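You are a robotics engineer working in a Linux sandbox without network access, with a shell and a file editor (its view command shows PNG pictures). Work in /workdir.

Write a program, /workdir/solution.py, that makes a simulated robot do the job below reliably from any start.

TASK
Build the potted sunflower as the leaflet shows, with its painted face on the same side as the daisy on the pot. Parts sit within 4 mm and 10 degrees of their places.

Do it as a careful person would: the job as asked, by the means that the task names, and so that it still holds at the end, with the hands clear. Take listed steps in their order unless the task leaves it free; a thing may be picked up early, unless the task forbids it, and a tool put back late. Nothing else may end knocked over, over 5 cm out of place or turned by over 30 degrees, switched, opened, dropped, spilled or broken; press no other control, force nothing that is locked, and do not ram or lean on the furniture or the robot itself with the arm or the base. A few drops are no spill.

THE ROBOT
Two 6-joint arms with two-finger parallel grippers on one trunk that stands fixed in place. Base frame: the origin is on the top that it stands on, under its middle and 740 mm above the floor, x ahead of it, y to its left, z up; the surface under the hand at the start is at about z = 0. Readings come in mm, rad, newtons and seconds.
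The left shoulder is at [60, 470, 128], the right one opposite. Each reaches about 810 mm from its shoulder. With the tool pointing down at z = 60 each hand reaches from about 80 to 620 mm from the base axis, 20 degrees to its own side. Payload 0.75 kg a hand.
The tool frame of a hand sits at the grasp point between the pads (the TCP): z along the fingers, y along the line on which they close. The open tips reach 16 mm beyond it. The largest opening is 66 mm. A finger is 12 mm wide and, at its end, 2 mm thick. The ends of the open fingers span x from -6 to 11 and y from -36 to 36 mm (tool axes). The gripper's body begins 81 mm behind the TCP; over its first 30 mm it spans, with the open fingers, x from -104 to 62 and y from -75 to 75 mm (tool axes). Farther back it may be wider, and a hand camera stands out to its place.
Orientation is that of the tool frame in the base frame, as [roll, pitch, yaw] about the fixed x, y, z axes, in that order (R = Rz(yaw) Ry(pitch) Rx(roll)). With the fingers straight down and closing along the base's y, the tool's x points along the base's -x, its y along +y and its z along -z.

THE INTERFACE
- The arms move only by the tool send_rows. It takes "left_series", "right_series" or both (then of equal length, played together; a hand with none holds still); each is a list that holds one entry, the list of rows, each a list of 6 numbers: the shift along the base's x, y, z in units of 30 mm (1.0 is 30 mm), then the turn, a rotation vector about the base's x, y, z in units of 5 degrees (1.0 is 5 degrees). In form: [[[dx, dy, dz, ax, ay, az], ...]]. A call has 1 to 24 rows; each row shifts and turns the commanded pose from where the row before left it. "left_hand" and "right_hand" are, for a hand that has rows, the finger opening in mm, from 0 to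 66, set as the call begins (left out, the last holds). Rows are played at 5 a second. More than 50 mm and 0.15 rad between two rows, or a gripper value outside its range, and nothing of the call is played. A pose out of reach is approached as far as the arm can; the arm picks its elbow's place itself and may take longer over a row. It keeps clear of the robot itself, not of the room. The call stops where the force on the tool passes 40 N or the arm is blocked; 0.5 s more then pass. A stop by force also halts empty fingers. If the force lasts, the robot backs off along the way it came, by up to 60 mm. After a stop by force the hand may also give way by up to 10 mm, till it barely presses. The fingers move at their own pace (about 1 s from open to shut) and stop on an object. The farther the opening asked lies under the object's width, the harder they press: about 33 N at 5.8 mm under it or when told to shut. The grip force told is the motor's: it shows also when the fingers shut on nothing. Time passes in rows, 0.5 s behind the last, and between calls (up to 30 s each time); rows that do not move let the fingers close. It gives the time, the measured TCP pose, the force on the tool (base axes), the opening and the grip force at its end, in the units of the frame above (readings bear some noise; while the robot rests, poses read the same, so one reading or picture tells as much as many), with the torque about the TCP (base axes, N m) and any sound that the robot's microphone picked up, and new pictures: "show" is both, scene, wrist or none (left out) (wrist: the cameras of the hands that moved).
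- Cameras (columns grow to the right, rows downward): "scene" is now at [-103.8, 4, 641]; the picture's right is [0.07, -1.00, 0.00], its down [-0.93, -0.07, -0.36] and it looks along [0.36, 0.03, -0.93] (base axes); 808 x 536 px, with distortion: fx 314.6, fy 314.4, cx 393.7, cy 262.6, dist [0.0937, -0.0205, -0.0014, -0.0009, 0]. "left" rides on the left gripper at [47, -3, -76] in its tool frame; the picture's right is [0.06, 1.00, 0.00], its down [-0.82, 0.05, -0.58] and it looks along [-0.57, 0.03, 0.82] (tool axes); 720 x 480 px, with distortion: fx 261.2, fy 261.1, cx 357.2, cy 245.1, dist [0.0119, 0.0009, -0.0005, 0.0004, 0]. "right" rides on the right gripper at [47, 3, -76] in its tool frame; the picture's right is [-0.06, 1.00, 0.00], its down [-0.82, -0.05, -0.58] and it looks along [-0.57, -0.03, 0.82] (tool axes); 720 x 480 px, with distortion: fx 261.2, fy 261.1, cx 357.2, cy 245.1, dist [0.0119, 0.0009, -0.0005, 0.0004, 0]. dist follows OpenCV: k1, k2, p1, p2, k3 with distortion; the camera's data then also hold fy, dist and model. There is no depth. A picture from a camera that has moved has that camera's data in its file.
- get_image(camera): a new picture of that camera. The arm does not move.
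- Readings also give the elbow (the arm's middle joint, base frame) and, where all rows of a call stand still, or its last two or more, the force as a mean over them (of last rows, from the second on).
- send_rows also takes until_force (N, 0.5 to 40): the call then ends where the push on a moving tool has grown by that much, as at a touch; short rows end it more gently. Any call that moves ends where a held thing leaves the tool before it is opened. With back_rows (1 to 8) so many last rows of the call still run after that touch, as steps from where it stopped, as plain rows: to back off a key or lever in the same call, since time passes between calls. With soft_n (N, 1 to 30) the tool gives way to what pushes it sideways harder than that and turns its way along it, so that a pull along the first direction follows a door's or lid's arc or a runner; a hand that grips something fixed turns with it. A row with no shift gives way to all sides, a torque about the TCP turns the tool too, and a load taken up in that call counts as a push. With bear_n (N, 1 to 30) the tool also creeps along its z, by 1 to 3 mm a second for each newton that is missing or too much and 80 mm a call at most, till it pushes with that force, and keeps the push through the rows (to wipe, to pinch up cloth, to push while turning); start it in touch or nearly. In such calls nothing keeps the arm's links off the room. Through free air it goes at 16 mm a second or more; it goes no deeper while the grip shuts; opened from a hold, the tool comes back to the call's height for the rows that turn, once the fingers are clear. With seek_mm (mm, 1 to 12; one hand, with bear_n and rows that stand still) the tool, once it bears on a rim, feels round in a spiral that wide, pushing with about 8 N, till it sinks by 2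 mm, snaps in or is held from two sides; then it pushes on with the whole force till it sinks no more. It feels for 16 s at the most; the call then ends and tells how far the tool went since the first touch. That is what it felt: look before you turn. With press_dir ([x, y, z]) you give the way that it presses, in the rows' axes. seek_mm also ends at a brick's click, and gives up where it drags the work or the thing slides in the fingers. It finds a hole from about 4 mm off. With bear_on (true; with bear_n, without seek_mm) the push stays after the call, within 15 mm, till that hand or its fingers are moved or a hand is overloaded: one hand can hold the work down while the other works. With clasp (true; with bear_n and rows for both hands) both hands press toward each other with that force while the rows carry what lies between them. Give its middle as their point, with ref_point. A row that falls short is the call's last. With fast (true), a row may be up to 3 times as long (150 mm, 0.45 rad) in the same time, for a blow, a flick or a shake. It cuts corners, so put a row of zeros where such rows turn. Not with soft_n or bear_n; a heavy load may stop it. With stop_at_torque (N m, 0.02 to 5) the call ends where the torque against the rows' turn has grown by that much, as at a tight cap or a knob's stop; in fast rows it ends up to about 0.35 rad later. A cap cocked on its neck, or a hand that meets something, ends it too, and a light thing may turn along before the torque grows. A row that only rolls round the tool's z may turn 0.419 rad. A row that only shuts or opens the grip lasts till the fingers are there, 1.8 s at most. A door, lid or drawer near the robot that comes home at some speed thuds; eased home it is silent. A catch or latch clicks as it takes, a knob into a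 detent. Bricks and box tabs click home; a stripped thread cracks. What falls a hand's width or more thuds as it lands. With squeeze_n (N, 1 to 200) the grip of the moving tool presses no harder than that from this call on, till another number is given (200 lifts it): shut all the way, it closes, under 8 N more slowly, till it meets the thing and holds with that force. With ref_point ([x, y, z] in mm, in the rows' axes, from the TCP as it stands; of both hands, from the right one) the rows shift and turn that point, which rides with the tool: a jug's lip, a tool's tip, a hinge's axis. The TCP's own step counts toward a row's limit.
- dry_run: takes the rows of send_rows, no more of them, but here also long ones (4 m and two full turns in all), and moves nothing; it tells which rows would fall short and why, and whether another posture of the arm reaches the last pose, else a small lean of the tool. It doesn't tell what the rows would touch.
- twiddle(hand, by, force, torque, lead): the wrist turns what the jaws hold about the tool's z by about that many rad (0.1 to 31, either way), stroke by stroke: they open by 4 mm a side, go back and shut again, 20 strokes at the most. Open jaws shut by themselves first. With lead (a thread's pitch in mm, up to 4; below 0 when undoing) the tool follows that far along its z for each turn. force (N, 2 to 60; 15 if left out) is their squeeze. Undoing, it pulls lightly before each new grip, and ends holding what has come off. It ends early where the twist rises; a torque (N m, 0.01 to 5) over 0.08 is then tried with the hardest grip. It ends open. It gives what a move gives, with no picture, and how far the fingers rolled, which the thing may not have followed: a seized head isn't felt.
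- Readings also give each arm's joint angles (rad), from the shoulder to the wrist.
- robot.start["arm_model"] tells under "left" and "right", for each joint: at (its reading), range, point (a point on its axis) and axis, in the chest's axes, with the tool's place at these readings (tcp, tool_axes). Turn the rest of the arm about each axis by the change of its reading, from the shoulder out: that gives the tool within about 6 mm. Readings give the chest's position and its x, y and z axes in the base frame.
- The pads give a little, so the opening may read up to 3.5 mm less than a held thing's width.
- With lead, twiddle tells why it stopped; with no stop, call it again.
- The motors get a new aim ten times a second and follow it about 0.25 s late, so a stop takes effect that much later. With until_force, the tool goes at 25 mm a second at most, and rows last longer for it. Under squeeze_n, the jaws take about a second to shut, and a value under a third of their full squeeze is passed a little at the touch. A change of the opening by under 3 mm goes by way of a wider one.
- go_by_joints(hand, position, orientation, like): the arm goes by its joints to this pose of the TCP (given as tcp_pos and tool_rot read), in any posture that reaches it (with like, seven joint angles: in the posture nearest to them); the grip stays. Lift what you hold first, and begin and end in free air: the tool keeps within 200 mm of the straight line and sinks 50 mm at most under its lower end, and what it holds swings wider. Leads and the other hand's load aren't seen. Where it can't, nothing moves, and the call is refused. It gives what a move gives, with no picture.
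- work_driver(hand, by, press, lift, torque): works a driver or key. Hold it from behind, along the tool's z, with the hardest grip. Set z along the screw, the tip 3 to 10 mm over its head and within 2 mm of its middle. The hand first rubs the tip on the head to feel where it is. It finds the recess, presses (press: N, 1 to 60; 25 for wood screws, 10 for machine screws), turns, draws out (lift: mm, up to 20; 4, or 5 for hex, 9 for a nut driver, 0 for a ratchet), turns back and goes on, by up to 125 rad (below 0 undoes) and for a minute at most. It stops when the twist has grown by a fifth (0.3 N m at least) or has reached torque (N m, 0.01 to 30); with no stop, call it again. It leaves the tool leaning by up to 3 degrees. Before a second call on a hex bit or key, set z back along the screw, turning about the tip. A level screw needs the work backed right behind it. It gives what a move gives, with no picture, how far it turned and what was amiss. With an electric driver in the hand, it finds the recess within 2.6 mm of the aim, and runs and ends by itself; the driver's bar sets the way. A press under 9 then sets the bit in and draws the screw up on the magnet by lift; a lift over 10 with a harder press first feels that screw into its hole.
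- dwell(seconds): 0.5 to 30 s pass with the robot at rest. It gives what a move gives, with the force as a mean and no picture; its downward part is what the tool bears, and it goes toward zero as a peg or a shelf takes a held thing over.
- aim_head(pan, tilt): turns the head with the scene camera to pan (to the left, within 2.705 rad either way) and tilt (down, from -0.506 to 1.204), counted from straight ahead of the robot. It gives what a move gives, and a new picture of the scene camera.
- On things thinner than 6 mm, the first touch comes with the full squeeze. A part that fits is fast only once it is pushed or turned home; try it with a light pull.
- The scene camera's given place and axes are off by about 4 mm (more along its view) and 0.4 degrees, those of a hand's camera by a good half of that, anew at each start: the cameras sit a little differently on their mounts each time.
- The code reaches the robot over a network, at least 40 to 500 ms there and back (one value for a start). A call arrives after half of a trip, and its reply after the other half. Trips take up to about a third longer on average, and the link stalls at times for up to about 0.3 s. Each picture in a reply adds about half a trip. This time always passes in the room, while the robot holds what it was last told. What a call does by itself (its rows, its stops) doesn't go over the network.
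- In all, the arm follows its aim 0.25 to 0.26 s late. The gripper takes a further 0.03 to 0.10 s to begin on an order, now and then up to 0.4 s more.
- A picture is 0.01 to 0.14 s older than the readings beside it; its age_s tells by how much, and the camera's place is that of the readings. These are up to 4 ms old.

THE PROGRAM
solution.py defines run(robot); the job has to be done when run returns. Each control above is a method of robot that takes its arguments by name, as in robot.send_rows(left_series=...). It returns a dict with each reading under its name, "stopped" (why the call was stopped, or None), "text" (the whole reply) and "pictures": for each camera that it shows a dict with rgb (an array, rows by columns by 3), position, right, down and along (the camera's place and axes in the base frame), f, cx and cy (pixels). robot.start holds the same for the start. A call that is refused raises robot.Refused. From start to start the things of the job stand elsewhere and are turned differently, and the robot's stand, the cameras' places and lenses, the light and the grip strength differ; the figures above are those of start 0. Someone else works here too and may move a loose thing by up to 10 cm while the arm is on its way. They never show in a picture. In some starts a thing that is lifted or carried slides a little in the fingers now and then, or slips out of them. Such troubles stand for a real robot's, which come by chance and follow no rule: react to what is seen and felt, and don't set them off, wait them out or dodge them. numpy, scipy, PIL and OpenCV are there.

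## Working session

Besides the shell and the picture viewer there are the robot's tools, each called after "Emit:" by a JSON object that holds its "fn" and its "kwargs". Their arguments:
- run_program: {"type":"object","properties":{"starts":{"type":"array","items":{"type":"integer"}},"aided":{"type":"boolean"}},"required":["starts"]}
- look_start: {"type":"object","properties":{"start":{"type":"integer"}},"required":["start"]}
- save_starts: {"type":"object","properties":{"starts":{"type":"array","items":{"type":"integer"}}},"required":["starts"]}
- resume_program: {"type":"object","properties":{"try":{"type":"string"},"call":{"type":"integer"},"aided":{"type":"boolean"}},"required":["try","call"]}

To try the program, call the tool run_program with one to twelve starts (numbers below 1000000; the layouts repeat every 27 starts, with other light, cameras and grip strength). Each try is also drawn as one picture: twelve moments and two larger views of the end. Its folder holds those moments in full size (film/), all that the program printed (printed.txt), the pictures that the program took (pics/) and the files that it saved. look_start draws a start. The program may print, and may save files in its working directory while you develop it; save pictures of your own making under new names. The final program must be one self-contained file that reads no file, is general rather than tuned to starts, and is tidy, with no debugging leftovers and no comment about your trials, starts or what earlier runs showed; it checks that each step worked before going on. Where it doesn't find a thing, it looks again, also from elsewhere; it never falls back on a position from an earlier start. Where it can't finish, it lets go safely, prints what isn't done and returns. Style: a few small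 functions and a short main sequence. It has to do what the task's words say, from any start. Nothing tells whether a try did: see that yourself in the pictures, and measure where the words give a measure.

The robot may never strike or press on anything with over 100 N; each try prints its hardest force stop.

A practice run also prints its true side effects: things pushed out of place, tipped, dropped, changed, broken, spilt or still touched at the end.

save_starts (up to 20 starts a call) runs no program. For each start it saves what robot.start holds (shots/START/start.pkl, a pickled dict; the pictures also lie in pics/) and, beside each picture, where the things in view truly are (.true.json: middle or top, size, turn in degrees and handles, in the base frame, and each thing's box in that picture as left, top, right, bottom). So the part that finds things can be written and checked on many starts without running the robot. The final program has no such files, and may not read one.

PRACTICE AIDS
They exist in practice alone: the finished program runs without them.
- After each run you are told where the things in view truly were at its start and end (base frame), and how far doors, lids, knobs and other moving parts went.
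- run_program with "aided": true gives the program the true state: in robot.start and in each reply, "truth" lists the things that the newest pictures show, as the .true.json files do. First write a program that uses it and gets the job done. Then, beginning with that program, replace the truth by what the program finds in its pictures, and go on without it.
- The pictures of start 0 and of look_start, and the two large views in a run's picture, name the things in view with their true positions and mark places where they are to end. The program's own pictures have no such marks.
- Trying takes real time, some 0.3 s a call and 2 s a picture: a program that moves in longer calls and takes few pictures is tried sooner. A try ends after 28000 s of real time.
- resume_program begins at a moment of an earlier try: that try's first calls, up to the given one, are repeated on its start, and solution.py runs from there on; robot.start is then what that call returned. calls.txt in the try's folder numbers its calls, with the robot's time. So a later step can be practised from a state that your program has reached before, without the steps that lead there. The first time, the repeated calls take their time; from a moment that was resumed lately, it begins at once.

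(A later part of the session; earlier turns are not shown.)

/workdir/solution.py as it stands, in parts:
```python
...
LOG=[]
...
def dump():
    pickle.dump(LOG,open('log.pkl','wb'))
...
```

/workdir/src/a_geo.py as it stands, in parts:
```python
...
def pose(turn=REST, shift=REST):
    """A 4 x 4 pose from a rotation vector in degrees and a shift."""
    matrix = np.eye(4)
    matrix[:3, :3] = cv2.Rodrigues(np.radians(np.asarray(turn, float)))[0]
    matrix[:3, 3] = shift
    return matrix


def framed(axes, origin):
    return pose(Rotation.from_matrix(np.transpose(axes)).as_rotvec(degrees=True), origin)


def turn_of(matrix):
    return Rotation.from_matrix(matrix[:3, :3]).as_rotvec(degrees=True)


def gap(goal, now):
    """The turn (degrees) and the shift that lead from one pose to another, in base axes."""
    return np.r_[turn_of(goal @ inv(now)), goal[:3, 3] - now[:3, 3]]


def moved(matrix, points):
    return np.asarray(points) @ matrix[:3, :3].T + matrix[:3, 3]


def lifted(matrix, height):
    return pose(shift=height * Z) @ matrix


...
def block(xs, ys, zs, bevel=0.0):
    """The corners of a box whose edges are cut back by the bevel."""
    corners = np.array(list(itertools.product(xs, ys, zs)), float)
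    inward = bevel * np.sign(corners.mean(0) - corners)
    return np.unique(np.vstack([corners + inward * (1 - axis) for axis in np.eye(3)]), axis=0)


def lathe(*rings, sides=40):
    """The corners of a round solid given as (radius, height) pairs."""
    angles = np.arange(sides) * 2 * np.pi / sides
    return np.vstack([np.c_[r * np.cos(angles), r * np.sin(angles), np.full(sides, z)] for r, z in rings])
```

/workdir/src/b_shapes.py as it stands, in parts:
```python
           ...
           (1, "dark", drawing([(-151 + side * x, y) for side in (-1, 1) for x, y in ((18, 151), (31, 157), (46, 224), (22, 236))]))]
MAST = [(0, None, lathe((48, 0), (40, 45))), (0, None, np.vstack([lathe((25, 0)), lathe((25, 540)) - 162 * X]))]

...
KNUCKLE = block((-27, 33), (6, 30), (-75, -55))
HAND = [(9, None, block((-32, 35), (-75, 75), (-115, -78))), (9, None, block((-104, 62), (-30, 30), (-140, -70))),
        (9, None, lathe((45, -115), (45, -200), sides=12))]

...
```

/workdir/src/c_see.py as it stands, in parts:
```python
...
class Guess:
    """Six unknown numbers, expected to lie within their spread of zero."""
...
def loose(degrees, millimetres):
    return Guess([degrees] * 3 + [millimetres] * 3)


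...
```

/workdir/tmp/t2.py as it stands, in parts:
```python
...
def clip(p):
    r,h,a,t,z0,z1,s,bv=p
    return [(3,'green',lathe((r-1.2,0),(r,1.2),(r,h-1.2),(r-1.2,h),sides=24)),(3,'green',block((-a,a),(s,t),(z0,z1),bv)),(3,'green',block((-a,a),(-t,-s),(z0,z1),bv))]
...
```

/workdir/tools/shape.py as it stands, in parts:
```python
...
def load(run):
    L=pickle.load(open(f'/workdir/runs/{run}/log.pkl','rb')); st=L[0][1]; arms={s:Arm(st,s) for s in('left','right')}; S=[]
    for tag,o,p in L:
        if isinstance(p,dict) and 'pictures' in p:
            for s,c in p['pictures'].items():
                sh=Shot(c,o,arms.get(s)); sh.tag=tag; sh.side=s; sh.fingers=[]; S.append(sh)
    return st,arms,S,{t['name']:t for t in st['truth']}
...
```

View /workdir/tmp/m.png

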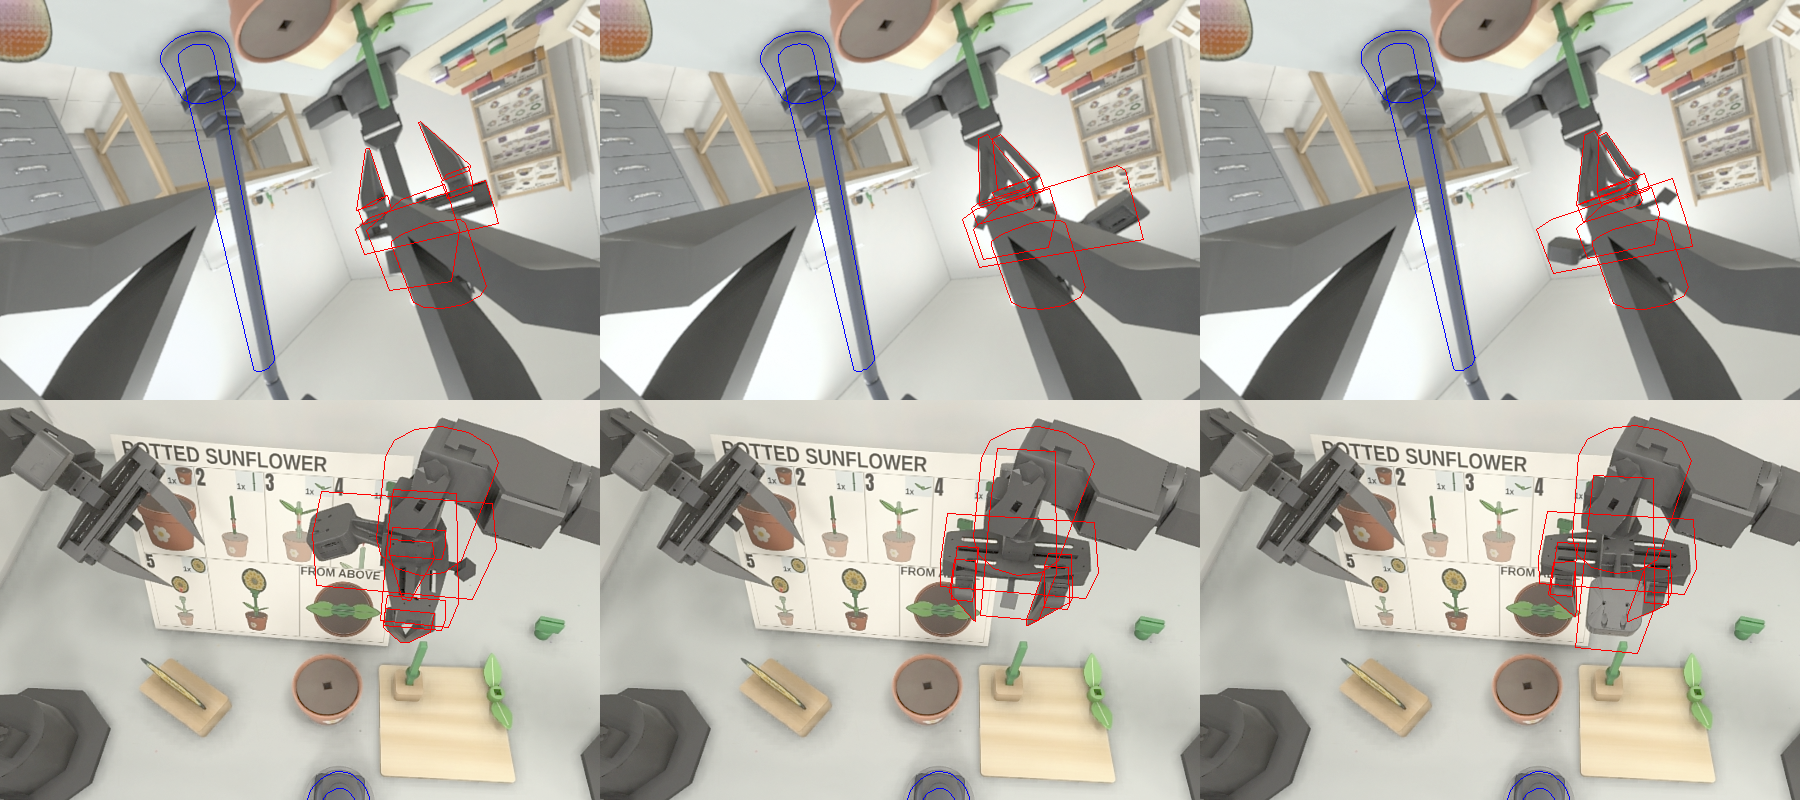

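```bash
cd /workdir; python - <<'E'
s=open('src/b_shapes.py').read()
s=s.replace('''MAST = [(0, None, lathe((48, 0), (40, 45))), (0, None, np.vstack([lathe((25, 0)), lathe((25, 540)) - 162 * X]))]''','''MAST = [(0, None, lathe((48, 0), (36, 140))), (0, None, np.vstack([lathe((24, 90)), lathe((24, 570)) - 162 * X]))]''')
s=s.replace('''HAND = [(9, None, block((-32, 35), (-75, 75), (-115, -78))), (9, None, block((-104, 62), (-30, 30), (-140, -70))),
        (9, None, lathe((45, -115), (45, -200), sides=12))]''','''HAND = [(9, None, corners) for corners in (
    block((-28, 30), (-75, 75), (-115, -78)), block((-108, -28), (-28, 28), (-135, -80)),
    block((30, 62), (-14, 14), (-100, -62)), lathe((42, -115), (48, -235), sides=12))]''')
open('src/b_shapes.py','w').write(s)
s=open('src/a_geo.py').read()
s=s.replace("    return Rotation.from_matrix(matrix[:3, :3]).as_rotvec(degrees=True)\n","    return np.degrees(cv2.Rodrigues(matrix[:3, :3])[0][:, 0])\n")
open('src/a_geo.py','w').write(s)
E
cat > src/d_arm.py <<'E'


# ---------------------------------------------------------------- the arms

class Arm:
    """One arm: its kinematics, the errors of its readings and its plain motions."""
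    JOINTS = [0, 1, 3, 4, 5, 6]
    FRICTION = np.array([5, 10, 10, 12, 6, 6]) * 1e-3   # how far each joint trails its command, in rad
    LOWEST = np.array([-2.2, -1.6, 0.3, -2.6, 0.3, -2.9])
    HIGHEST = np.array([2.2, 1.1, 2.85, 2.6, 2.1, 2.9])

    def __init__(self, bench, side):
        start = bench.robot.start
        model, chest = start["arm_model"][side], np.array(start["chest position"])
        self.bench, self.side, self.held = bench, side, None
        self.zero, axes, points = (np.array(model[key])[self.JOINTS] for key in ("at", "axis", "point"))
        self.axes, self.points = axes / norm(axes, axis=1)[:, None], points + chest
        self.home = framed(model["tool_axes"], model["tcp"] + chest)
        self.offsets, self.mount = Guess([1.2, 1.2, 1.2, 3, 3, 3]), loose(0.3, 2.5)
        self.command, self.play = self.joints(), np.zeros(6)

    def read(self, name, reading=None):
        return (reading or self.bench.reading)[f"{self.side}_{name}"]

    def joints(self, reading=None):
        return np.array(self.read("joint angles", reading))[self.JOINTS]

    def links(self, joints):
        """How each link has moved from where the arm model gives it."""
        result = [np.eye(4)]
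        for axis, point, angle in zip(self.axes, self.points, np.degrees(joints - self.zero)):
            step = pose(axis * angle)
            step[:3, 3] = point - step[:3, :3] @ point
            result.append(result[-1] @ step)
        return np.array(result[1:])

    def forward(self, joints):
        """The tool's pose as the motors tell it."""
        return self.links(joints)[-1] @ self.home

    def true(self, joints):
        return self.forward(joints + np.radians(self.offsets.value))

    def amend(self, reading=None):
        """Turns a pose as it is read into the true one."""
        joints = self.joints(reading)
        return self.true(joints) @ inv(self.forward(joints))

    def tool(self, reading=None):
        turn = Rotation.from_euler("xyz", self.read("tool_rot", reading)).as_rotvec(degrees=True)
        return self.amend(reading) @ pose(turn, self.read("tcp_pos", reading))

    def pivots(self, joints):
        """The true tool pose, and each joint's axis and a point on it."""
        links = self.links(joints + np.radians(self.offsets.value))
        axes, points = (np.einsum("nij,nj->ni", links[:, :3, :3], vectors) for vectors in (self.axes, self.points))
        return links[-1] @ self.home, axes, points + links[:, :3, 3]

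    def toward(self, goal, joints, now=None):
        """The change of the joints that takes the tool to a pose nearby."""
        tool, axes, points = self.pivots(joints)
        slopes = np.c_[np.degrees(axes), np.cross(axes, tool[:3, 3] - points)]
        return np.linalg.solve(slopes @ slopes.T + np.eye(6), slopes @ gap(goal, tool if now is None else now))

    def solve(self, goal, near=None):
        """Joint angles that bring the tool to a pose, or None."""
        reach = moved(goal, -200 * Z) - self.points[1]
        if norm(reach) > 605:
            return None
        joints = np.array([np.arctan2(reach[1], reach[0]) * self.axes[0, 2], 0, 1.5, 0, 1.5, 0]) if near is None else near
        for _ in range(25):
            step = self.toward(goal, joints)
            joints = joints + step / max(1, 1.5 * abs(step).max())
            if abs(step).max() < 1e-3:
                if joints[4] < 0:
                    joints = joints * [1, 1, 1, 1, -1, 1] + [0, 0, 0, np.pi, 0, np.pi]
                joints = (joints + np.pi) % (2 * np.pi) - np.pi
                return joints if np.all((joints > self.LOWEST) & (joints < self.HIGHEST)) else None
        return None

    def send(self, commands, **options):
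        """Plays commanded joint angles, a row for each."""
        poses = [self.forward(joints) for joints in [self.command, *commands]]
        rows = [(np.roll(gap(b, a), 3) / [30, 30, 30, 5, 5, 5]).tolist() for a, b in zip(poses, poses[1:])]
        trail = self.play - self.command + self.joints()
        for first in range(0, len(rows), 24):
            self.bench.reading = self.bench.robot.send_rows(**{self.side + "_series": [rows[first:first + 24]]}, **options)
            if self.bench.reading["stopped"]:
                self.command, self.play = self.joints(), np.zeros(6)
                raise Trouble(f"the {self.side} arm was stopped: {self.bench.reading['stopped']}")
        self.command = commands[-1]
        self.play = np.clip(trail + self.command - self.joints(), -self.FRICTION, self.FRICTION)

    def follow(self, corners, pace=35):
        """Goes through these joint angles, at so many mm a row."""
        commands = [self.command]
        for corner in corners:
            way = np.linspace(commands[-1], corner, 9)
            poses = [self.forward(joints) for joints in way]
            steps = np.abs([gap(b, a) for a, b in zip(poses, poses[1:])])
            rows = 8 * max(norm(steps[:, 3:], axis=1).max() / pace, norm(steps[:, :3], axis=1).max() / (pace / 5))
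            commands += [*np.linspace(way[0], corner, int(rows) + 2)[1:], corner]
        self.send(commands[1:])

    def nudge(self, goal):
        """One step of feedback toward a pose nearby, with a lead for each joint's friction."""
        step = self.toward(goal, self.joints(), self.tool())
        lead = np.sign(step) * np.maximum(0.8 * self.FRICTION - np.sign(step) * self.play, 0) * (abs(step) > 6e-4)
        self.send([self.command + step + lead])
E
cat >> src/a_geo.py <<'E'


class Trouble(Exception):
    """A step did not work."""
E
cat > tools/build.sh <<'E'
#!/bin/bash
cd /workdir; cat src/*.py > solution.py; for f in "$@"; do echo >> solution.py; cat $f >> solution.py; done; python -m py_compile solution.py && wc -l solution.py
E
chmod +x tools/build.sh
cat > dev/e4.py <<'E'
import pickle
class Bench:
    def __init__(s,robot): s.robot=robot; s.reading=robot.start
def down(yaw,lean,p): return pose(yaw*Z,p)@pose((180-lean)*Y)
def run(robot):
    b=Bench(robot); L,R=Arm(b,'left'),Arm(b,'right'); LOG=[]
    def log(tag,goal): LOG.append((tag,R.command.copy(),R.joints(),R.tool(),goal,b.reading['t'],R.read('force'),R.play.copy()))
    L.follow([L.solve(down(0,0,(200,400,300)))]); R.follow([R.solve(down(0,0,(200,-400,300)))])
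    rng=np.random.default_rng(0)
    for g in (down(90,15,(150,0,260)),down(30,0,(150,-300,100))):
        R.follow([R.solve(g)]); log('arrive',g)
        for i in range(5): b.reading=robot.dwell(seconds=2); log('dwell',g)
        for k in range(4):
            for i in range(6): R.nudge(g); log('nudge',g)
            if k==0:
                for i in range(3): b.reading=robot.dwell(seconds=2); log('dwell',g)
            g=pose(shift=rng.normal(0,1.5,3))@g
        for i in range(4): R.nudge(g); log('nudge',g)
        for i in range(12): g=lifted(g,-2); R.nudge(g); log('down',g)
        for i in range(6): g=lifted(g,5); R.nudge(g); log('up',g)
    pickle.dump((robot.start['arm_model'],LOG),open('log.pkl','wb'))
E
tools/build.sh dev/e4.py
```

```text
448 solution.py
```

Emit:
{"fn": "run_program", "kwargs": {"starts": [13], "aided": true}}

```text
start 13: the program ran to its end; ended at 132 s after 112 calls; force stops 0; side effects: none; picture: runs/007_start13/film.png
truly, at the start (base frame, mm): daisy pot middle [164.0, 26.0, 36.0], turned -76.0 degrees; square stem middle [194.0, -105.0, 86.0], turned -89.0 degrees; leaf pair middle [189.0, -248.0, 25.0], turned -176.0 degrees; disc clip middle [320.0, -350.0, 21.0], turned -101.0 degrees; sunflower disc middle [154.0, 258.0, 70.0], turned -122.0 degrees; sunflower leaflet middle [380.0, 133.0, 133.0], turned -92.0 degrees; flower parts board middle [144.0, -160.0, 20.0], turned -89.0 degrees; sunflower disc holder middle [156.0, 257.0, 16.0], turned -122.0 degrees
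truly, at the end (base frame, mm): daisy pot middle [164.0, 26.0, 36.0], turned -76.0 degrees; square stem middle [194.0, -105.0, 86.0], turned -89.0 degrees; leaf pair middle [189.0, -248.0, 25.0], turned -176.0 degrees; disc clip middle [320.0, -350.0, 21.0], turned -101.0 degrees; sunflower disc middle [154.0, 258.0, 70.0], turned -122.0 degrees; flower parts board middle [144.0, -160.0, 20.0], turned -89.0 degrees; sunflower disc holder middle [156.0, 257.0, 16.0], turned -122.0 degrees; sunflower leaflet middle [380.0, 133.0, 133.0], turned -92.0 degrees
```

```bash
cd /workdir; cat > tmp/t7.py <<'E'
exec(open('tools/shape.py').read())
np.set_printoptions(precision=1,suppress=True,linewidth=200,formatter={'float':lambda x:f'{x:5.1f}'})
_,L=pickle.load(open(sys.argv[1]+'/log.pkl','rb')); pq=L[0][2]
for tag,c,q,T,g,t,F,play in L[:int(sys.argv[2])]:
    e=gap(T,g); print(f'{tag:6}{t:5.0f}','err',e[3:],f'{norm(e[:3]):.2f}','lead',(c-q)*1e3,'dq',(q-pq)*1e3,'Fz',F[2]); pq=q
E
python tmp/t7.py runs/007_start13 75
```

```text
arrive   10 err [  0.5  -1.6  -5.9] 1.05 lead [  6.3  -0.8 -16.5  -8.6   2.7  -2.3] dq [  0.0   0.0   0.0   0.0   0.0   0.0] Fz -2.3
dwell    12 err [  0.7  -0.5  -5.1] 0.82 lead [  6.3  -2.8 -11.5  -8.6   2.7   0.7] dq [  0.0   2.0  -5.0   0.0   0.0  -3.0] Fz -3.2
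dwell    15 err [  0.7  -0.3  -4.9] 0.82 lead [  5.3  -4.8  -9.5  -8.6   2.7   0.7] dq [  1.0   2.0  -2.0   0.0   0.0   0.0] Fz -2.2
dwell    17 err [  0.7   0.0  -4.8] 0.75 lead [  5.3  -4.8  -7.5  -8.6   2.7   0.7] dq [  0.0   0.0  -2.0   0.0   0.0   0.0] Fz -1.3
dwell    20 err [  0.6   0.1  -4.6] 0.72 lead [  5.3  -4.8  -7.5  -8.6   2.7   0.7] dq [  0.0   0.0   0.0   0.0   0.0   0.0] Fz -0.7
dwell    23 err [  0.6   0.3  -4.5] 0.72 lead [  5.3  -4.8  -5.5  -8.6   2.7   0.7] dq [  0.0   0.0  -2.0   0.0   0.0   0.0] Fz -1.6
nudge    23 err [  2.2  -0.1  -4.8] 0.63 lead [ 10.6 -19.7 -11.3  -9.5   6.4  12.6] dq [  0.0   2.0   0.0  -9.0   1.0   0.0] Fz -1.0
nudge    24 err [ -3.4   0.2  -1.6] 1.09 lead [ 10.9 -18.9 -16.9  -8.7   8.3  10.2] dq [  4.0  -7.0   0.0  19.0   0.0   2.0] Fz -1.4
nudge    25 err [ -1.6  -0.5  -0.4] 0.42 lead [ 11.5 -18.7 -21.9 -18.0   8.4   6.5] dq [  0.0   0.0  -1.0 -10.0   2.0  -6.0] Fz -2.1
nudge    26 err [  0.8  -0.7   2.9] 0.41 lead [ 11.3   4.8 -17.8 -12.9   7.6  13.9] dq [  0.0  -4.0  -9.0 -12.0   2.0   0.0] Fz -1.0
nudge    27 err [ -2.0   1.8  -0.3] 0.81 lead [ 11.8   3.0  -2.4  -9.9   0.9  18.3] dq [  0.0   5.0   3.0  17.0  -7.0   0.0] Fz 1.4
nudge    28 err [  0.2  -0.8  -2.1] 0.65 lead [ 10.6 -18.8  -2.5 -15.2   3.3  15.2] dq [  2.0   4.0   0.0 -14.0  10.0   7.0] Fz 0.3
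dwell    30 err [  0.2  -1.0  -1.9] 0.65 lead [ 10.6 -16.8  -4.5 -13.2   3.3  15.2] dq [  0.0  -2.0   2.0  -2.0   0.0   0.0] Fz 0.8
dwell    33 err [  0.1  -1.1  -1.6] 0.54 lead [ 10.6 -16.8  -4.5 -13.2   1.3  15.2] dq [  0.0   0.0   0.0   0.0   2.0   0.0] Fz 0.6
dwell    36 err [ -0.2  -1.0  -1.4] 0.54 lead [ 10.6 -14.8  -4.5 -13.2   1.3  15.2] dq [  0.0  -2.0   0.0   0.0   0.0   0.0] Fz 0.7
nudge    36 err [ -1.9   1.7   1.5] 0.84 lead [  3.9 -16.8 -16.4  -7.2  -0.5   3.6] dq [ -2.0   0.0  -9.0  14.0  -7.0   0.0] Fz -0.7
nudge    37 err [  1.1  -0.4   2.1] 0.12 lead [  6.2 -16.3  -1.7 -13.6   1.4   4.9] dq [ -2.0  -1.0   0.0 -12.0   7.0  -5.0] Fz 0.5
nudge    38 err [ -1.7   1.1   2.4] 0.83 lead [ 12.9 -15.9   4.9  -5.6  -4.8  11.8] dq [  0.0   0.0   0.0  12.0  -5.0   4.0] Fz 2.0
nudge    39 err [ -0.1  -1.3  -2.2] 0.40 lead [  9.9   3.1  -4.5 -11.6   7.6   5.5] dq [  4.0   0.0  13.0 -14.0   0.0  -2.0] Fz 2.4
nudge    40 err [ -3.4  -0.1  -2.0] 0.86 lead [  3.0   1.5 -15.4  -7.2   3.1   5.8] dq [  0.0   3.0  -6.0  16.0   5.0  -2.0] Fz -2.6
nudge    40 err [  0.4   1.6  -0.1] 0.37 lead [  5.2 -16.4 -11.9 -17.0   1.4  13.9] dq [ -4.0   0.0  -7.0  -9.0  -7.0   2.0] Fz -2.0
nudge    42 err [  0.8   0.1  -1.7] 0.45 lead [ 13.2 -21.9   3.7 -16.4   2.3  11.4] dq [  0.0   0.0   4.0  -5.0   9.0   2.0] Fz 2.0
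nudge    42 err [ -0.6  -0.2  -0.1] 0.43 lead [  7.4 -20.2   3.7  -8.8  -2.8   2.1] dq [  7.0  -7.0   3.0  -7.0  -5.0   0.0] Fz 2.6
nudge    43 err [ -4.1   2.0   0.6] 0.85 lead [  1.4  -2.8 -17.1  -5.8   4.7   4.4] dq [ -2.0   0.0   2.0  19.0  -7.0  -6.0] Fz -0.7
nudge    44 err [  0.8  -0.5   0.2] 0.23 lead [  1.4  -2.9   1.6 -10.2   4.9  13.7] dq [ -5.0   0.0   0.0 -15.0   7.0   2.0] Fz 1.7
nudge    45 err [ -1.5   0.8  -1.9] 0.91 lead [  3.5  -2.6  -4.9 -12.5   6.0  11.2] dq [ -2.0   0.0   7.0  21.0 -11.0   2.0] Fz 1.5
nudge    46 err [  0.8  -0.8  -0.5] 0.26 lead [ 13.4  -1.5 -19.2 -16.5   5.3  11.3] dq [  0.0   0.0  -5.0 -14.0  11.0   0.0] Fz -1.2
nudge    46 err [  0.6   0.3   1.9] 0.68 lead [ 12.9   1.9 -20.6 -11.7   2.5  -0.1] dq [  0.0   4.0  -7.0  -7.0  -7.0   0.0] Fz -3.0
nudge    47 err [ -3.5   0.4   0.8] 0.93 lead [  3.3   2.4 -18.9 -11.0   4.8   3.0] dq [  0.0   5.0  -5.0  21.0  10.0  -7.0] Fz -3.1
nudge    48 err [  0.4   1.9  -0.9] 0.54 lead [  2.5 -16.5  -6.2 -12.4   8.0   5.9] dq [  0.0   0.0   7.0 -18.0 -16.0   7.0] Fz 2.9
nudge    49 err [ -3.3   0.3   0.3] 0.85 lead [  1.0 -17.1 -16.2  -7.9   4.3  -0.5] dq [  0.0   0.0  -6.0  16.0  16.0  -4.0] Fz -1.8
nudge    50 err [  0.9   0.9   2.1] 0.47 lead [  1.2 -17.1 -10.6 -15.1  -0.3   9.5] dq [ -1.0   0.0  -5.0 -14.0  -5.0   2.0] Fz -1.9
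nudge    51 err [  1.3  -0.7   1.8] 0.14 lead [ 11.2 -16.7   2.4 -12.6  -0.2   1.4] dq [  0.0   0.0   0.0  -2.0   9.0  -3.0] Fz -0.2
nudge    51 err [ -0.3   1.6  -2.0] 0.23 lead [  9.4 -22.6   5.0  -9.1  -0.2   8.6] dq [  8.0   0.0  12.0  -3.0 -13.0   7.0] Fz 3.1
nudge    52 err [ -3.8  -0.4  -2.3] 0.93 lead [ -0.9 -23.1   0.6  -6.2   2.8  -0.7] dq [  0.0  -5.0   6.0  15.0   7.0   0.0] Fz 0.0
nudge    53 err [  1.3   0.2   2.3] 0.52 lead [ -1.0 -24.1  -6.1 -10.3  -3.9   3.2] dq [ -3.0  -2.0  -9.0 -15.0  -5.0  -6.0] Fz -1.1
nudge    54 err [ -1.2   1.1   1.7] 0.83 lead [  1.2  -2.4   4.3  -6.8   1.6  12.2] dq [ -2.0  -2.0   3.0  17.0  -5.0   0.0] Fz 1.9
down     55 err [  1.3   0.1  -2.0] 0.17 lead [ 10.2  -3.9  -3.9 -13.1   5.6  10.7] dq [  0.0   2.0  18.0 -14.0 -11.0   2.0] Fz 2.3
down     56 err [ -3.6   0.1  -2.3] 0.89 lead [  8.1 -21.4  -4.6  -7.8   5.8   5.3] dq [  4.0   0.0   9.0  14.0   0.0   5.0] Fz 1.7
down     57 err [ -1.0  -0.3  -2.0] 0.09 lead [ -0.9 -18.9  -6.0 -15.3   4.2   0.6] dq [  0.0  -5.0  12.0 -12.0 -14.0  -5.0] Fz 2.6
down     58 err [  1.4  -1.2  -0.4] 0.16 lead [  3.6  -0.6 -17.7 -14.5   7.6   4.2] dq [ -6.0  -2.0   2.0  -2.0   0.0  -5.0] Fz -2.7
down     58 err [ -0.5   0.8   1.7] 0.60 lead [ 11.2  -1.3   3.1  -5.6  -1.6  13.3] dq [  0.0   2.0   1.0  11.0  -8.0   2.0] Fz 1.2
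down     59 err [  0.3   0.8  -1.4] 0.16 lead [  9.3  -1.7   2.2 -10.0   0.1  13.6] dq [  4.0   1.0  11.0 -13.0  -7.0   1.0] Fz 0.9
down     60 err [ -2.3   0.5  -1.8] 0.69 lead [  6.9 -23.3   3.2  -6.7  -4.7  14.5] dq [  2.0   0.0   8.0  13.0  -4.0   0.0] Fz 1.6
down     61 err [ -0.1   0.3   0.3] 0.57 lead [  1.5 -20.1  -2.7 -11.7   5.0   1.0] dq [  0.0  -8.0  14.0 -13.0 -19.0   2.0] Fz 2.0
down     62 err [ -2.8   0.2   2.5] 0.83 lead [  2.3   0.0 -16.3  -7.4   9.2   2.1] dq [ -2.0   0.0   0.0  14.0   3.0  -3.0] Fz -1.0
down     62 err [  1.2   0.3   0.3] 0.50 lead [  1.7  -2.4   6.0  -8.2  -3.3   6.3] dq [  0.0   7.0   2.0 -19.0  -3.0   8.0] Fz 1.7
down     63 err [ -1.8   0.7  -3.2] 0.63 lead [  0.9 -21.2   0.6  -3.9  -0.9  -0.1] dq [  0.0   0.0  18.0  16.0 -12.0  -5.0] Fz 2.8
down     64 err [  1.1  -1.0  -1.2] 0.32 lead [  0.5 -17.3  -4.1 -11.4   4.4   1.0] dq [  0.0  -9.0  12.0 -12.0 -11.0  -3.0] Fz 2.7
up       65 err [ -2.5  -1.8  -1.8] 0.74 lead [  1.0   2.3 -24.6  -5.2   9.0   1.4] dq [  0.0   0.0 -16.0  15.0  23.0   0.0] Fz -2.8
up       66 err [  1.5   0.0   3.0] 0.33 lead [  3.4  -0.6 -12.6 -11.3   1.4  13.3] dq [ -2.0   9.0 -43.0 -15.0  26.0   0.0] Fz -1.8
up       67 err [ -1.8   2.5   2.9] 0.81 lead [ 10.8  -7.6  -0.9 -10.2  -6.0  13.1] dq [  0.0  10.0 -32.0  19.0  25.0   3.0] Fz -2.2
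up       68 err [ -0.3   0.4  -3.6] 0.42 lead [ 11.8 -20.9  -5.4 -16.7   6.8  12.8] dq [  0.0  -3.0   9.0 -12.0   0.0   0.0] Fz 2.0
up       68 err [  0.5  -0.3   0.2] 0.21 lead [ 10.2 -20.6 -19.5 -12.7   8.5  10.9] dq [  2.0  -2.0 -25.0  -7.0  19.0   2.0] Fz -2.7
up       69 err [ -3.3   0.1   2.7] 0.72 lead [  7.9   1.7 -16.5  -6.8   6.8   6.0] dq [  2.0   0.0 -26.0  15.0  21.0   5.0] Fz -3.0
arrive   72 err [  1.7   2.1   2.7] 0.69 lead [  2.2  -0.5   9.5   0.5  -1.7   9.6] dq [-278.0 -712.0 1320.0 -66.0 -353.0 756.0] Fz 0.2
dwell    75 err [  1.9   1.9   2.4] 0.66 lead [  2.2  -0.5   8.5   2.5  -1.7   7.6] dq [  0.0   0.0   1.0  -2.0   0.0   2.0] Fz 1.6
dwell    78 err [  1.9   1.7   2.3] 0.57 lead [  2.2  -0.5   8.5   2.5  -1.7   7.6] dq [  0.0   0.0   0.0   0.0   0.0   0.0] Fz 0.9
dwell    80 err [  1.6   1.4   2.0] 0.57 lead [  2.2   1.5   8.5   2.5   0.3   7.6] dq [  0.0  -2.0   0.0   0.0  -2.0   0.0] Fz 0.8
dwell    83 err [  1.6   1.3   1.9] 0.57 lead [  4.2   1.5   6.5   2.5   0.3   7.6] dq [ -2.0   0.0   2.0   0.0   0.0   0.0] Fz 0.7
dwell    85 err [  1.6   1.2   1.8] 0.50 lead [  4.2   1.5   6.5   2.5   0.3   7.6] dq [  0.0   0.0   0.0   0.0   0.0   0.0] Fz 0.3
nudge    86 err [  0.4   1.3   1.5] 0.32 lead [  8.8   3.0  10.1   7.1   0.2   6.1] dq [  6.0   0.0   2.0   2.0   0.0  10.0] Fz 0.6
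nudge    87 err [ -1.8  -0.6  -0.5] 0.23 lead [  2.2   6.3   5.6   3.6  -1.1  -1.8] dq [  0.0  -2.0   9.0   5.0   0.0  -3.0] Fz 0.7
nudge    88 err [  1.7  -1.1   0.5] 0.82 lead [ -1.6   9.4  -7.9   1.2  -3.8  -2.2] dq [  0.0   0.0  -4.0 -17.0   2.0   0.0] Fz -1.1
nudge    89 err [  0.4   0.7   0.4] 0.62 lead [ -2.6   8.1  -6.1   8.6   0.0  -0.3] dq [  0.0   4.0  -2.0  10.0  -5.0  12.0] Fz -1.6
nudge    90 err [ -1.2  -0.2   0.4] 0.46 lead [ -6.3   9.3  -5.5   7.8   0.9  -9.5] dq [  0.0   0.0   0.0   5.0   9.0  -6.0] Fz -1.0
nudge    90 err [  0.6  -3.8  -1.9] 1.14 lead [ -5.6  12.0   0.1  -1.4  -4.0  -2.0] dq [ -4.0  -2.0   9.0 -13.0  -4.0 -17.0] Fz 0.4
dwell    93 err [  0.6  -4.3  -2.3] 1.14 lead [ -5.6  12.0  -1.9  -1.4  -4.0  -2.0] dq [  0.0   0.0   2.0   0.0   0.0   0.0] Fz 0.0
dwell    96 err [  0.5  -4.4  -2.5] 1.14 lead [ -3.6  12.0  -1.9  -1.4  -4.0  -2.0] dq [ -2.0   0.0   0.0   0.0   0.0   0.0] Fz 0.5
dwell    98 err [  0.5  -4.6  -2.6] 1.06 lead [ -3.6  12.0  -3.9  -1.4  -4.0  -2.0] dq [  0.0   0.0   2.0   0.0   0.0   0.0] Fz -0.3
nudge    99 err [ -1.0  -0.5   2.4] 0.31 lead [  2.6   5.9 -11.2   4.4  -8.8  -0.2] dq [ 21.0 -14.0  -2.0  13.0  -2.0  28.0] Fz -1.6
nudge   100 err [  1.7  -1.4  -0.0] 0.91 lead [ -3.6  19.5  -2.2   0.0  -1.9  -0.6] dq [ -1.0   2.0   7.0 -15.0 -14.0   0.0] Fz 0.6
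nudge   101 err [ -0.2  -1.0  -2.1] 0.42 lead [ -3.3  14.0 -16.0   8.2   4.4  -1.7] dq [ -2.0  14.0  -2.0  12.0   4.0  -9.0] Fz -1.2
nudge   102 err [ -0.7  -0.2   0.9] 0.37 lead [ -0.9   4.2 -13.9   2.2  -0.8   8.3] dq [ -2.0  -7.0  -7.0   7.0   9.0  -2.0] Fz -1.9
nudge   102 err [  2.5  -1.2  -0.5] 0.61 lead [  7.8  19.1  -1.0  -1.8  -1.4   4.9] dq [  0.0   0.0   5.0 -17.0 -11.0  11.0] Fz 2.1
```

```bash
cd /workdir; cat > tmp/t8.py <<'E'
exec(open('tools/shape.py').read())
from PIL import Image, ImageDraw
st=pickle.load(open('shots/13/start.pkl','rb'))
class B: pass
b=B(); b.robot=B(); b.robot.start=st; b.reading=st; R=Arm(b,'right')
_,L=pickle.load(open(sys.argv[1]+'/log.pkl','rb'))
Q=np.array([q+R.toward(T,q) for _,c,q,T,*_ in L]); C=np.array([l[1] for l in L]); tags=[l[0] for l in L]
print('joint reading minus pose-derived',(np.array([l[2] for l in L])-Q).std(0)*1e3)
im=np.full((600,1800,3),255,np.uint8); half=[i for i,t in enumerate(tags) if t=='arrive']+[len(L)]
for h in range(2):
  for j in range(6):
    idx=np.arange(half[h]+1,half[h+1]); lead=(C-Q)[idx,j]*1e3; dq=(Q[idx,j]-Q[idx-1,j])*1e3; o=(j*300+150,h*300+150); m=(lead.max()+lead.min())/2
    cv2.line(im,(o[0]-140,o[1]),(o[0]+140,o[1]),(0,0,0))
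    for k in range(-15,16,5): cv2.line(im,(o[0]+k*9,o[1]-140),(o[0]+k*9,o[1]+140),(200,200,200))
    for l,d,i in zip(lead,dq,idx): cv2.circle(im,(int(o[0]+(l-m)*9),int(o[1]-np.clip(d,-20,20)*7)),3,(0,0,255) if tags[i]=='dwell' else (255,0,0),-1)
    cv2.putText(im,f'j{j} mid {m:.1f}',(o[0]-140,o[1]-130),0,.5,(0,0,0))
cv2.imwrite('tmp/m.png',im)
E
python tmp/t8.py runs/007_start13
```

```text
joint reading minus pose-derived [0.88 1.01 1.03 0.9  1.09 1.22]
```

View /workdir/tmp/m.png

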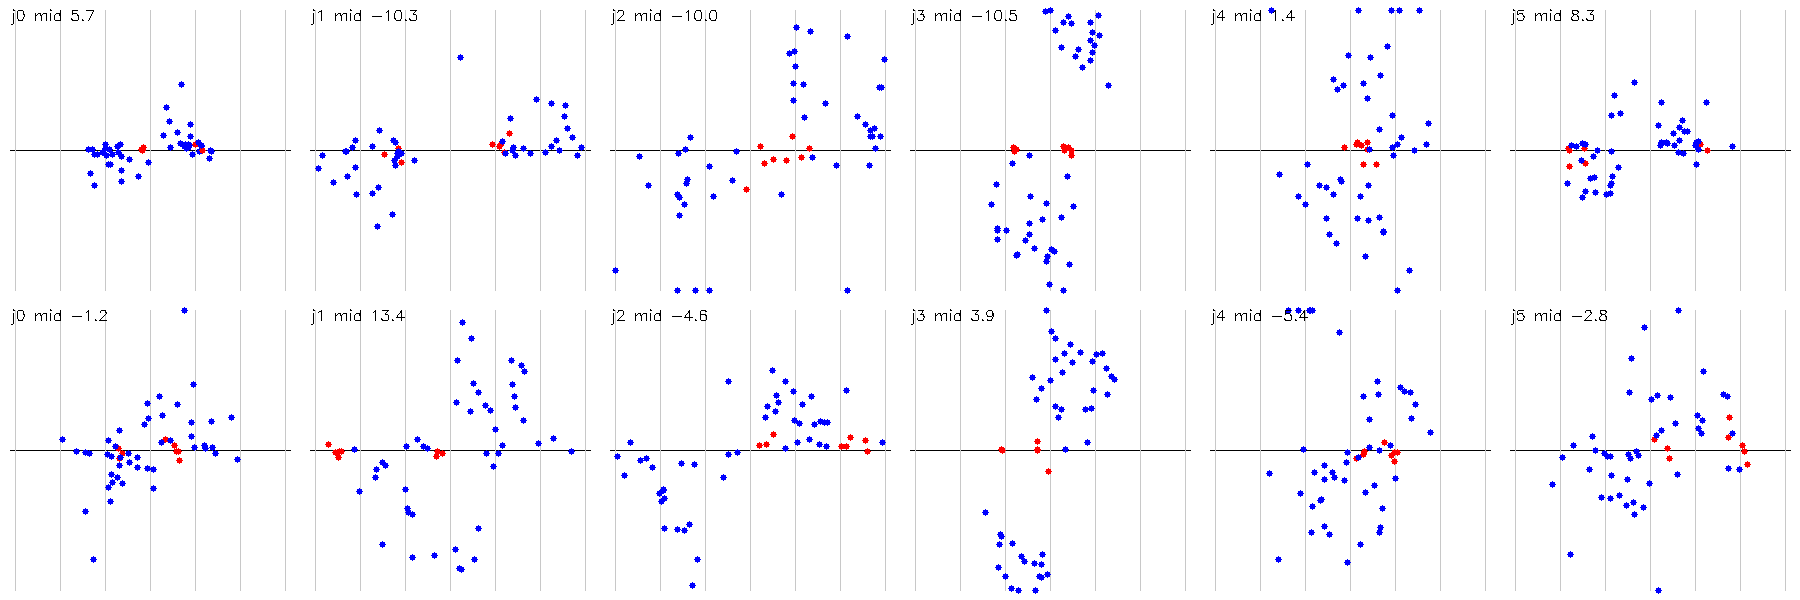

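```bash
cd /workdir; cat > dev/e4.py <<'E'
import pickle
class Bench:
    def __init__(s,robot): s.robot=robot; s.reading=robot.start
def down(yaw,lean,p): return pose(yaw*Z,p)@pose((180-lean)*Y)
def run(robot):
    b=Bench(robot); L,R=Arm(b,'left'),Arm(b,'right'); LOG=[]
    def log(tag,goal): LOG.append((tag,R.command.copy(),R.joints(),R.tool(),goal,b.reading['t'],R.read('force'),R.play.copy()))
    L.follow([L.solve(down(0,0,(200,400,300)))]); R.follow([R.solve(down(0,0,(200,-400,300)))])
    for g in (down(90,15,(150,0,260)),down(30,0,(150,-300,100))):
        R.follow([R.solve(g)]); log('arrive',g)
        for n,d in ((16,1.5),(28,-1.5),(28,1.5),(10,-4),(10,4)):
            for i in range(n): R.send([R.command+d*1e-3]); log('ramp',g)
    pickle.dump((robot.start['arm_model'],LOG),open('log.pkl','wb'))
E
tools/build.sh dev/e4.py
cat > tmp/t9.py <<'E'
exec(open('tmp/t8.py').read().split('im=np.full')[0])
im=np.full((600,1800,3),255,np.uint8); half=[i for i,t in enumerate(tags) if t=='arrive']+[len(L)]
for h in range(2):
  for j in range(6):
    idx=np.arange(half[h],half[h+1]); c=(C[idx,j]-C[idx[0],j])*1e3; q=(Q[idx,j]-C[idx[0],j])*1e3; o=np.array((j*300+140,h*300+150))
    for k in range(-20,21,10): cv2.line(im,(o[0]+k*5,o[1]-140),(o[0]+k*5,o[1]+140),(200,200,200)); cv2.line(im,(o[0]-140,o[1]+k*5),(o[0]+140,o[1]+k*5),(200,200,200))
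    P=np.int32(o+np.c_[c,-(q-q.mean())]*5); cv2.polylines(im,[P[:73]],False,(255,0,0)); cv2.polylines(im,[P[72:]],False,(0,0,255))
    for p in P: cv2.circle(im,tuple(p),2,(0,0,0),-1)
    cv2.putText(im,f'j{j} {(c-q).mean():.1f}',(o[0]-130,o[1]-130),0,.5,(0,0,0))
cv2.imwrite('tmp/m.png',im)
E
```

```text
440 solution.py
```

Emit:
{"fn": "run_program", "kwargs": {"starts": [13], "aided": true}}

```text
start 13: the program ran to its end; ended at 166 s after 188 calls; force stops 0; side effects: none; picture: runs/008_start13/film.png
truly, at the start (base frame, mm): daisy pot middle [164.0, 26.0, 36.0], turned -76.0 degrees; square stem middle [194.0, -105.0, 86.0], turned -89.0 degrees; leaf pair middle [189.0, -248.0, 25.0], turned -176.0 degrees; disc clip middle [320.0, -350.0, 21.0], turned -101.0 degrees; sunflower disc middle [154.0, 258.0, 70.0], turned -122.0 degrees; sunflower leaflet middle [380.0, 133.0, 133.0], turned -92.0 degrees; flower parts board middle [144.0, -160.0, 20.0], turned -89.0 degrees; sunflower disc holder middle [156.0, 257.0, 16.0], turned -122.0 degrees
truly, at the end (base frame, mm): daisy pot middle [164.0, 26.0, 36.0], turned -76.0 degrees; square stem middle [194.0, -105.0, 86.0], turned -89.0 degrees; leaf pair middle [189.0, -248.0, 25.0], turned -176.0 degrees; disc clip middle [320.0, -350.0, 21.0], turned -101.0 degrees; sunflower disc middle [154.0, 258.0, 70.0], turned -122.0 degrees; flower parts board middle [144.0, -160.0, 20.0], turned -89.0 degrees; sunflower disc holder middle [156.0, 257.0, 16.0], turned -122.0 degrees; sunflower leaflet middle [380.0, 133.0, 133.0], turned -92.0 degrees
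```

```bash
cd /workdir; python tmp/t9.py $(ls -d runs/* | tail -1)
```

```text
joint reading minus pose-derived [0.82 0.89 1.16 0.91 1.15 1.19]
```

View /workdir/tmp/m.png

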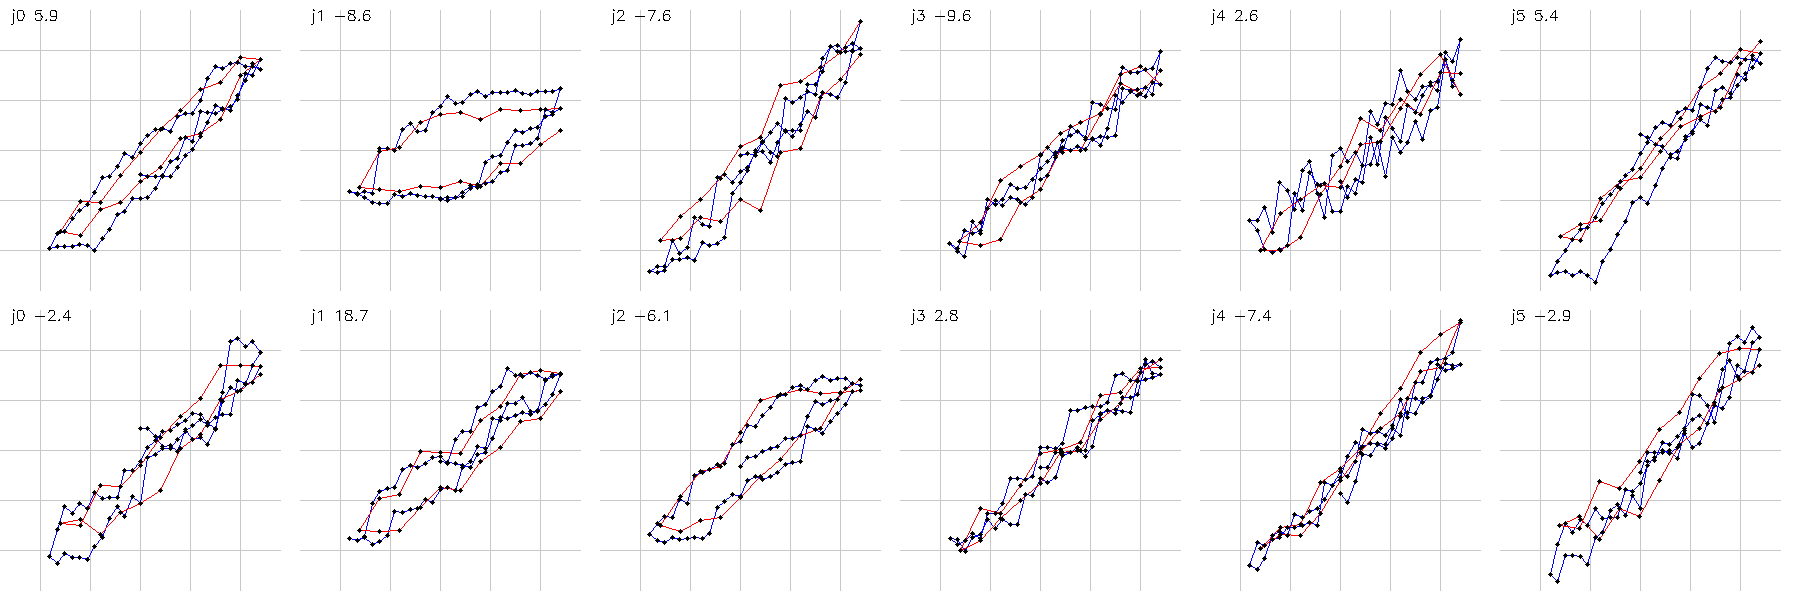

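```bash
cd /workdir; cat > dev/e4.py <<'E'
import pickle
class Bench:
    def __init__(s,robot): s.robot=robot; s.reading=robot.start
def down(yaw,lean,p): return pose(yaw*Z,p)@pose((180-lean)*Y)
def run(robot):
    b=Bench(robot); L,R=Arm(b,'left'),Arm(b,'right'); LOG=[]
    def log(tag,goal): LOG.append((tag,R.command.copy(),R.joints(),R.tool(),goal,b.reading['t'],R.read('force'),R.play.copy()))
    L.follow([L.solve(down(0,0,(200,400,300)))]); R.follow([R.solve(down(0,0,(200,-400,300)))])
    def nudge(g,gain,extra): 
        c=R.command+gain*R.toward(g,R.joints(),R.tool()); R.send([c]*(1+extra))
    for extra in (0,3):
        g=down(90,15,(150,0,260))
        R.follow([R.solve(lifted(g,30)),R.solve(g)]); log('arrive',g)
        for i in range(5): R.send([R.command]*(1+extra)); log('zero',g)
        for i in range(12): nudge(g,.8,extra); log('nudge',g)
        for i in range(20):
            h=lifted(g,-1); R.send([R.command+.7*R.toward(g,R.joints(),R.tool())+R.toward(h,R.joints(),g)]*(1+extra)); g=h; log('down',g)
    pickle.dump((robot.start['arm_model'],LOG),open('log.pkl','wb'))
E
tools/build.sh dev/e4.py; sed -i "s/^_,L=pickle.load(open(sys.argv\[1\]+'\/log.pkl','rb')); pq=L\[0\]\[2\]/_,L=pickle.load(open(sys.argv[1]+'\/log.pkl','rb')); pq=L[0][2]/; s/'lead',(c-q)\*1e3,//" tmp/t7.py
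```

```text
445 solution.py
```

Emit:
{"fn": "run_program", "kwargs": {"starts": [13], "aided": true}}

```text
start 13: the program ran to its end; ended at 95 s after 78 calls; force stops 0; side effects: none; picture: runs/009_start13/film.png
truly, at the start (base frame, mm): daisy pot middle [164.0, 26.0, 36.0], turned -76.0 degrees; square stem middle [194.0, -105.0, 86.0], turned -89.0 degrees; leaf pair middle [189.0, -248.0, 25.0], turned -176.0 degrees; disc clip middle [320.0, -350.0, 21.0], turned -101.0 degrees; sunflower disc middle [154.0, 258.0, 70.0], turned -122.0 degrees; sunflower leaflet middle [380.0, 133.0, 133.0], turned -92.0 degrees; flower parts board middle [144.0, -160.0, 20.0], turned -89.0 degrees; sunflower disc holder middle [156.0, 257.0, 16.0], turned -122.0 degrees
truly, at the end (base frame, mm): daisy pot middle [164.0, 26.0, 36.0], turned -76.0 degrees; square stem middle [194.0, -105.0, 86.0], turned -89.0 degrees; leaf pair middle [189.0, -248.0, 25.0], turned -176.0 degrees; disc clip middle [320.0, -350.0, 21.0], turned -101.0 degrees; sunflower disc middle [154.0, 258.0, 70.0], turned -122.0 degrees; flower parts board middle [144.0, -160.0, 20.0], turned -89.0 degrees; sunflower leaflet middle [380.0, 133.0, 133.0], turned -92.0 degrees; sunflower disc holder middle [156.0, 257.0, 16.0], turned -122.0 degrees
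```

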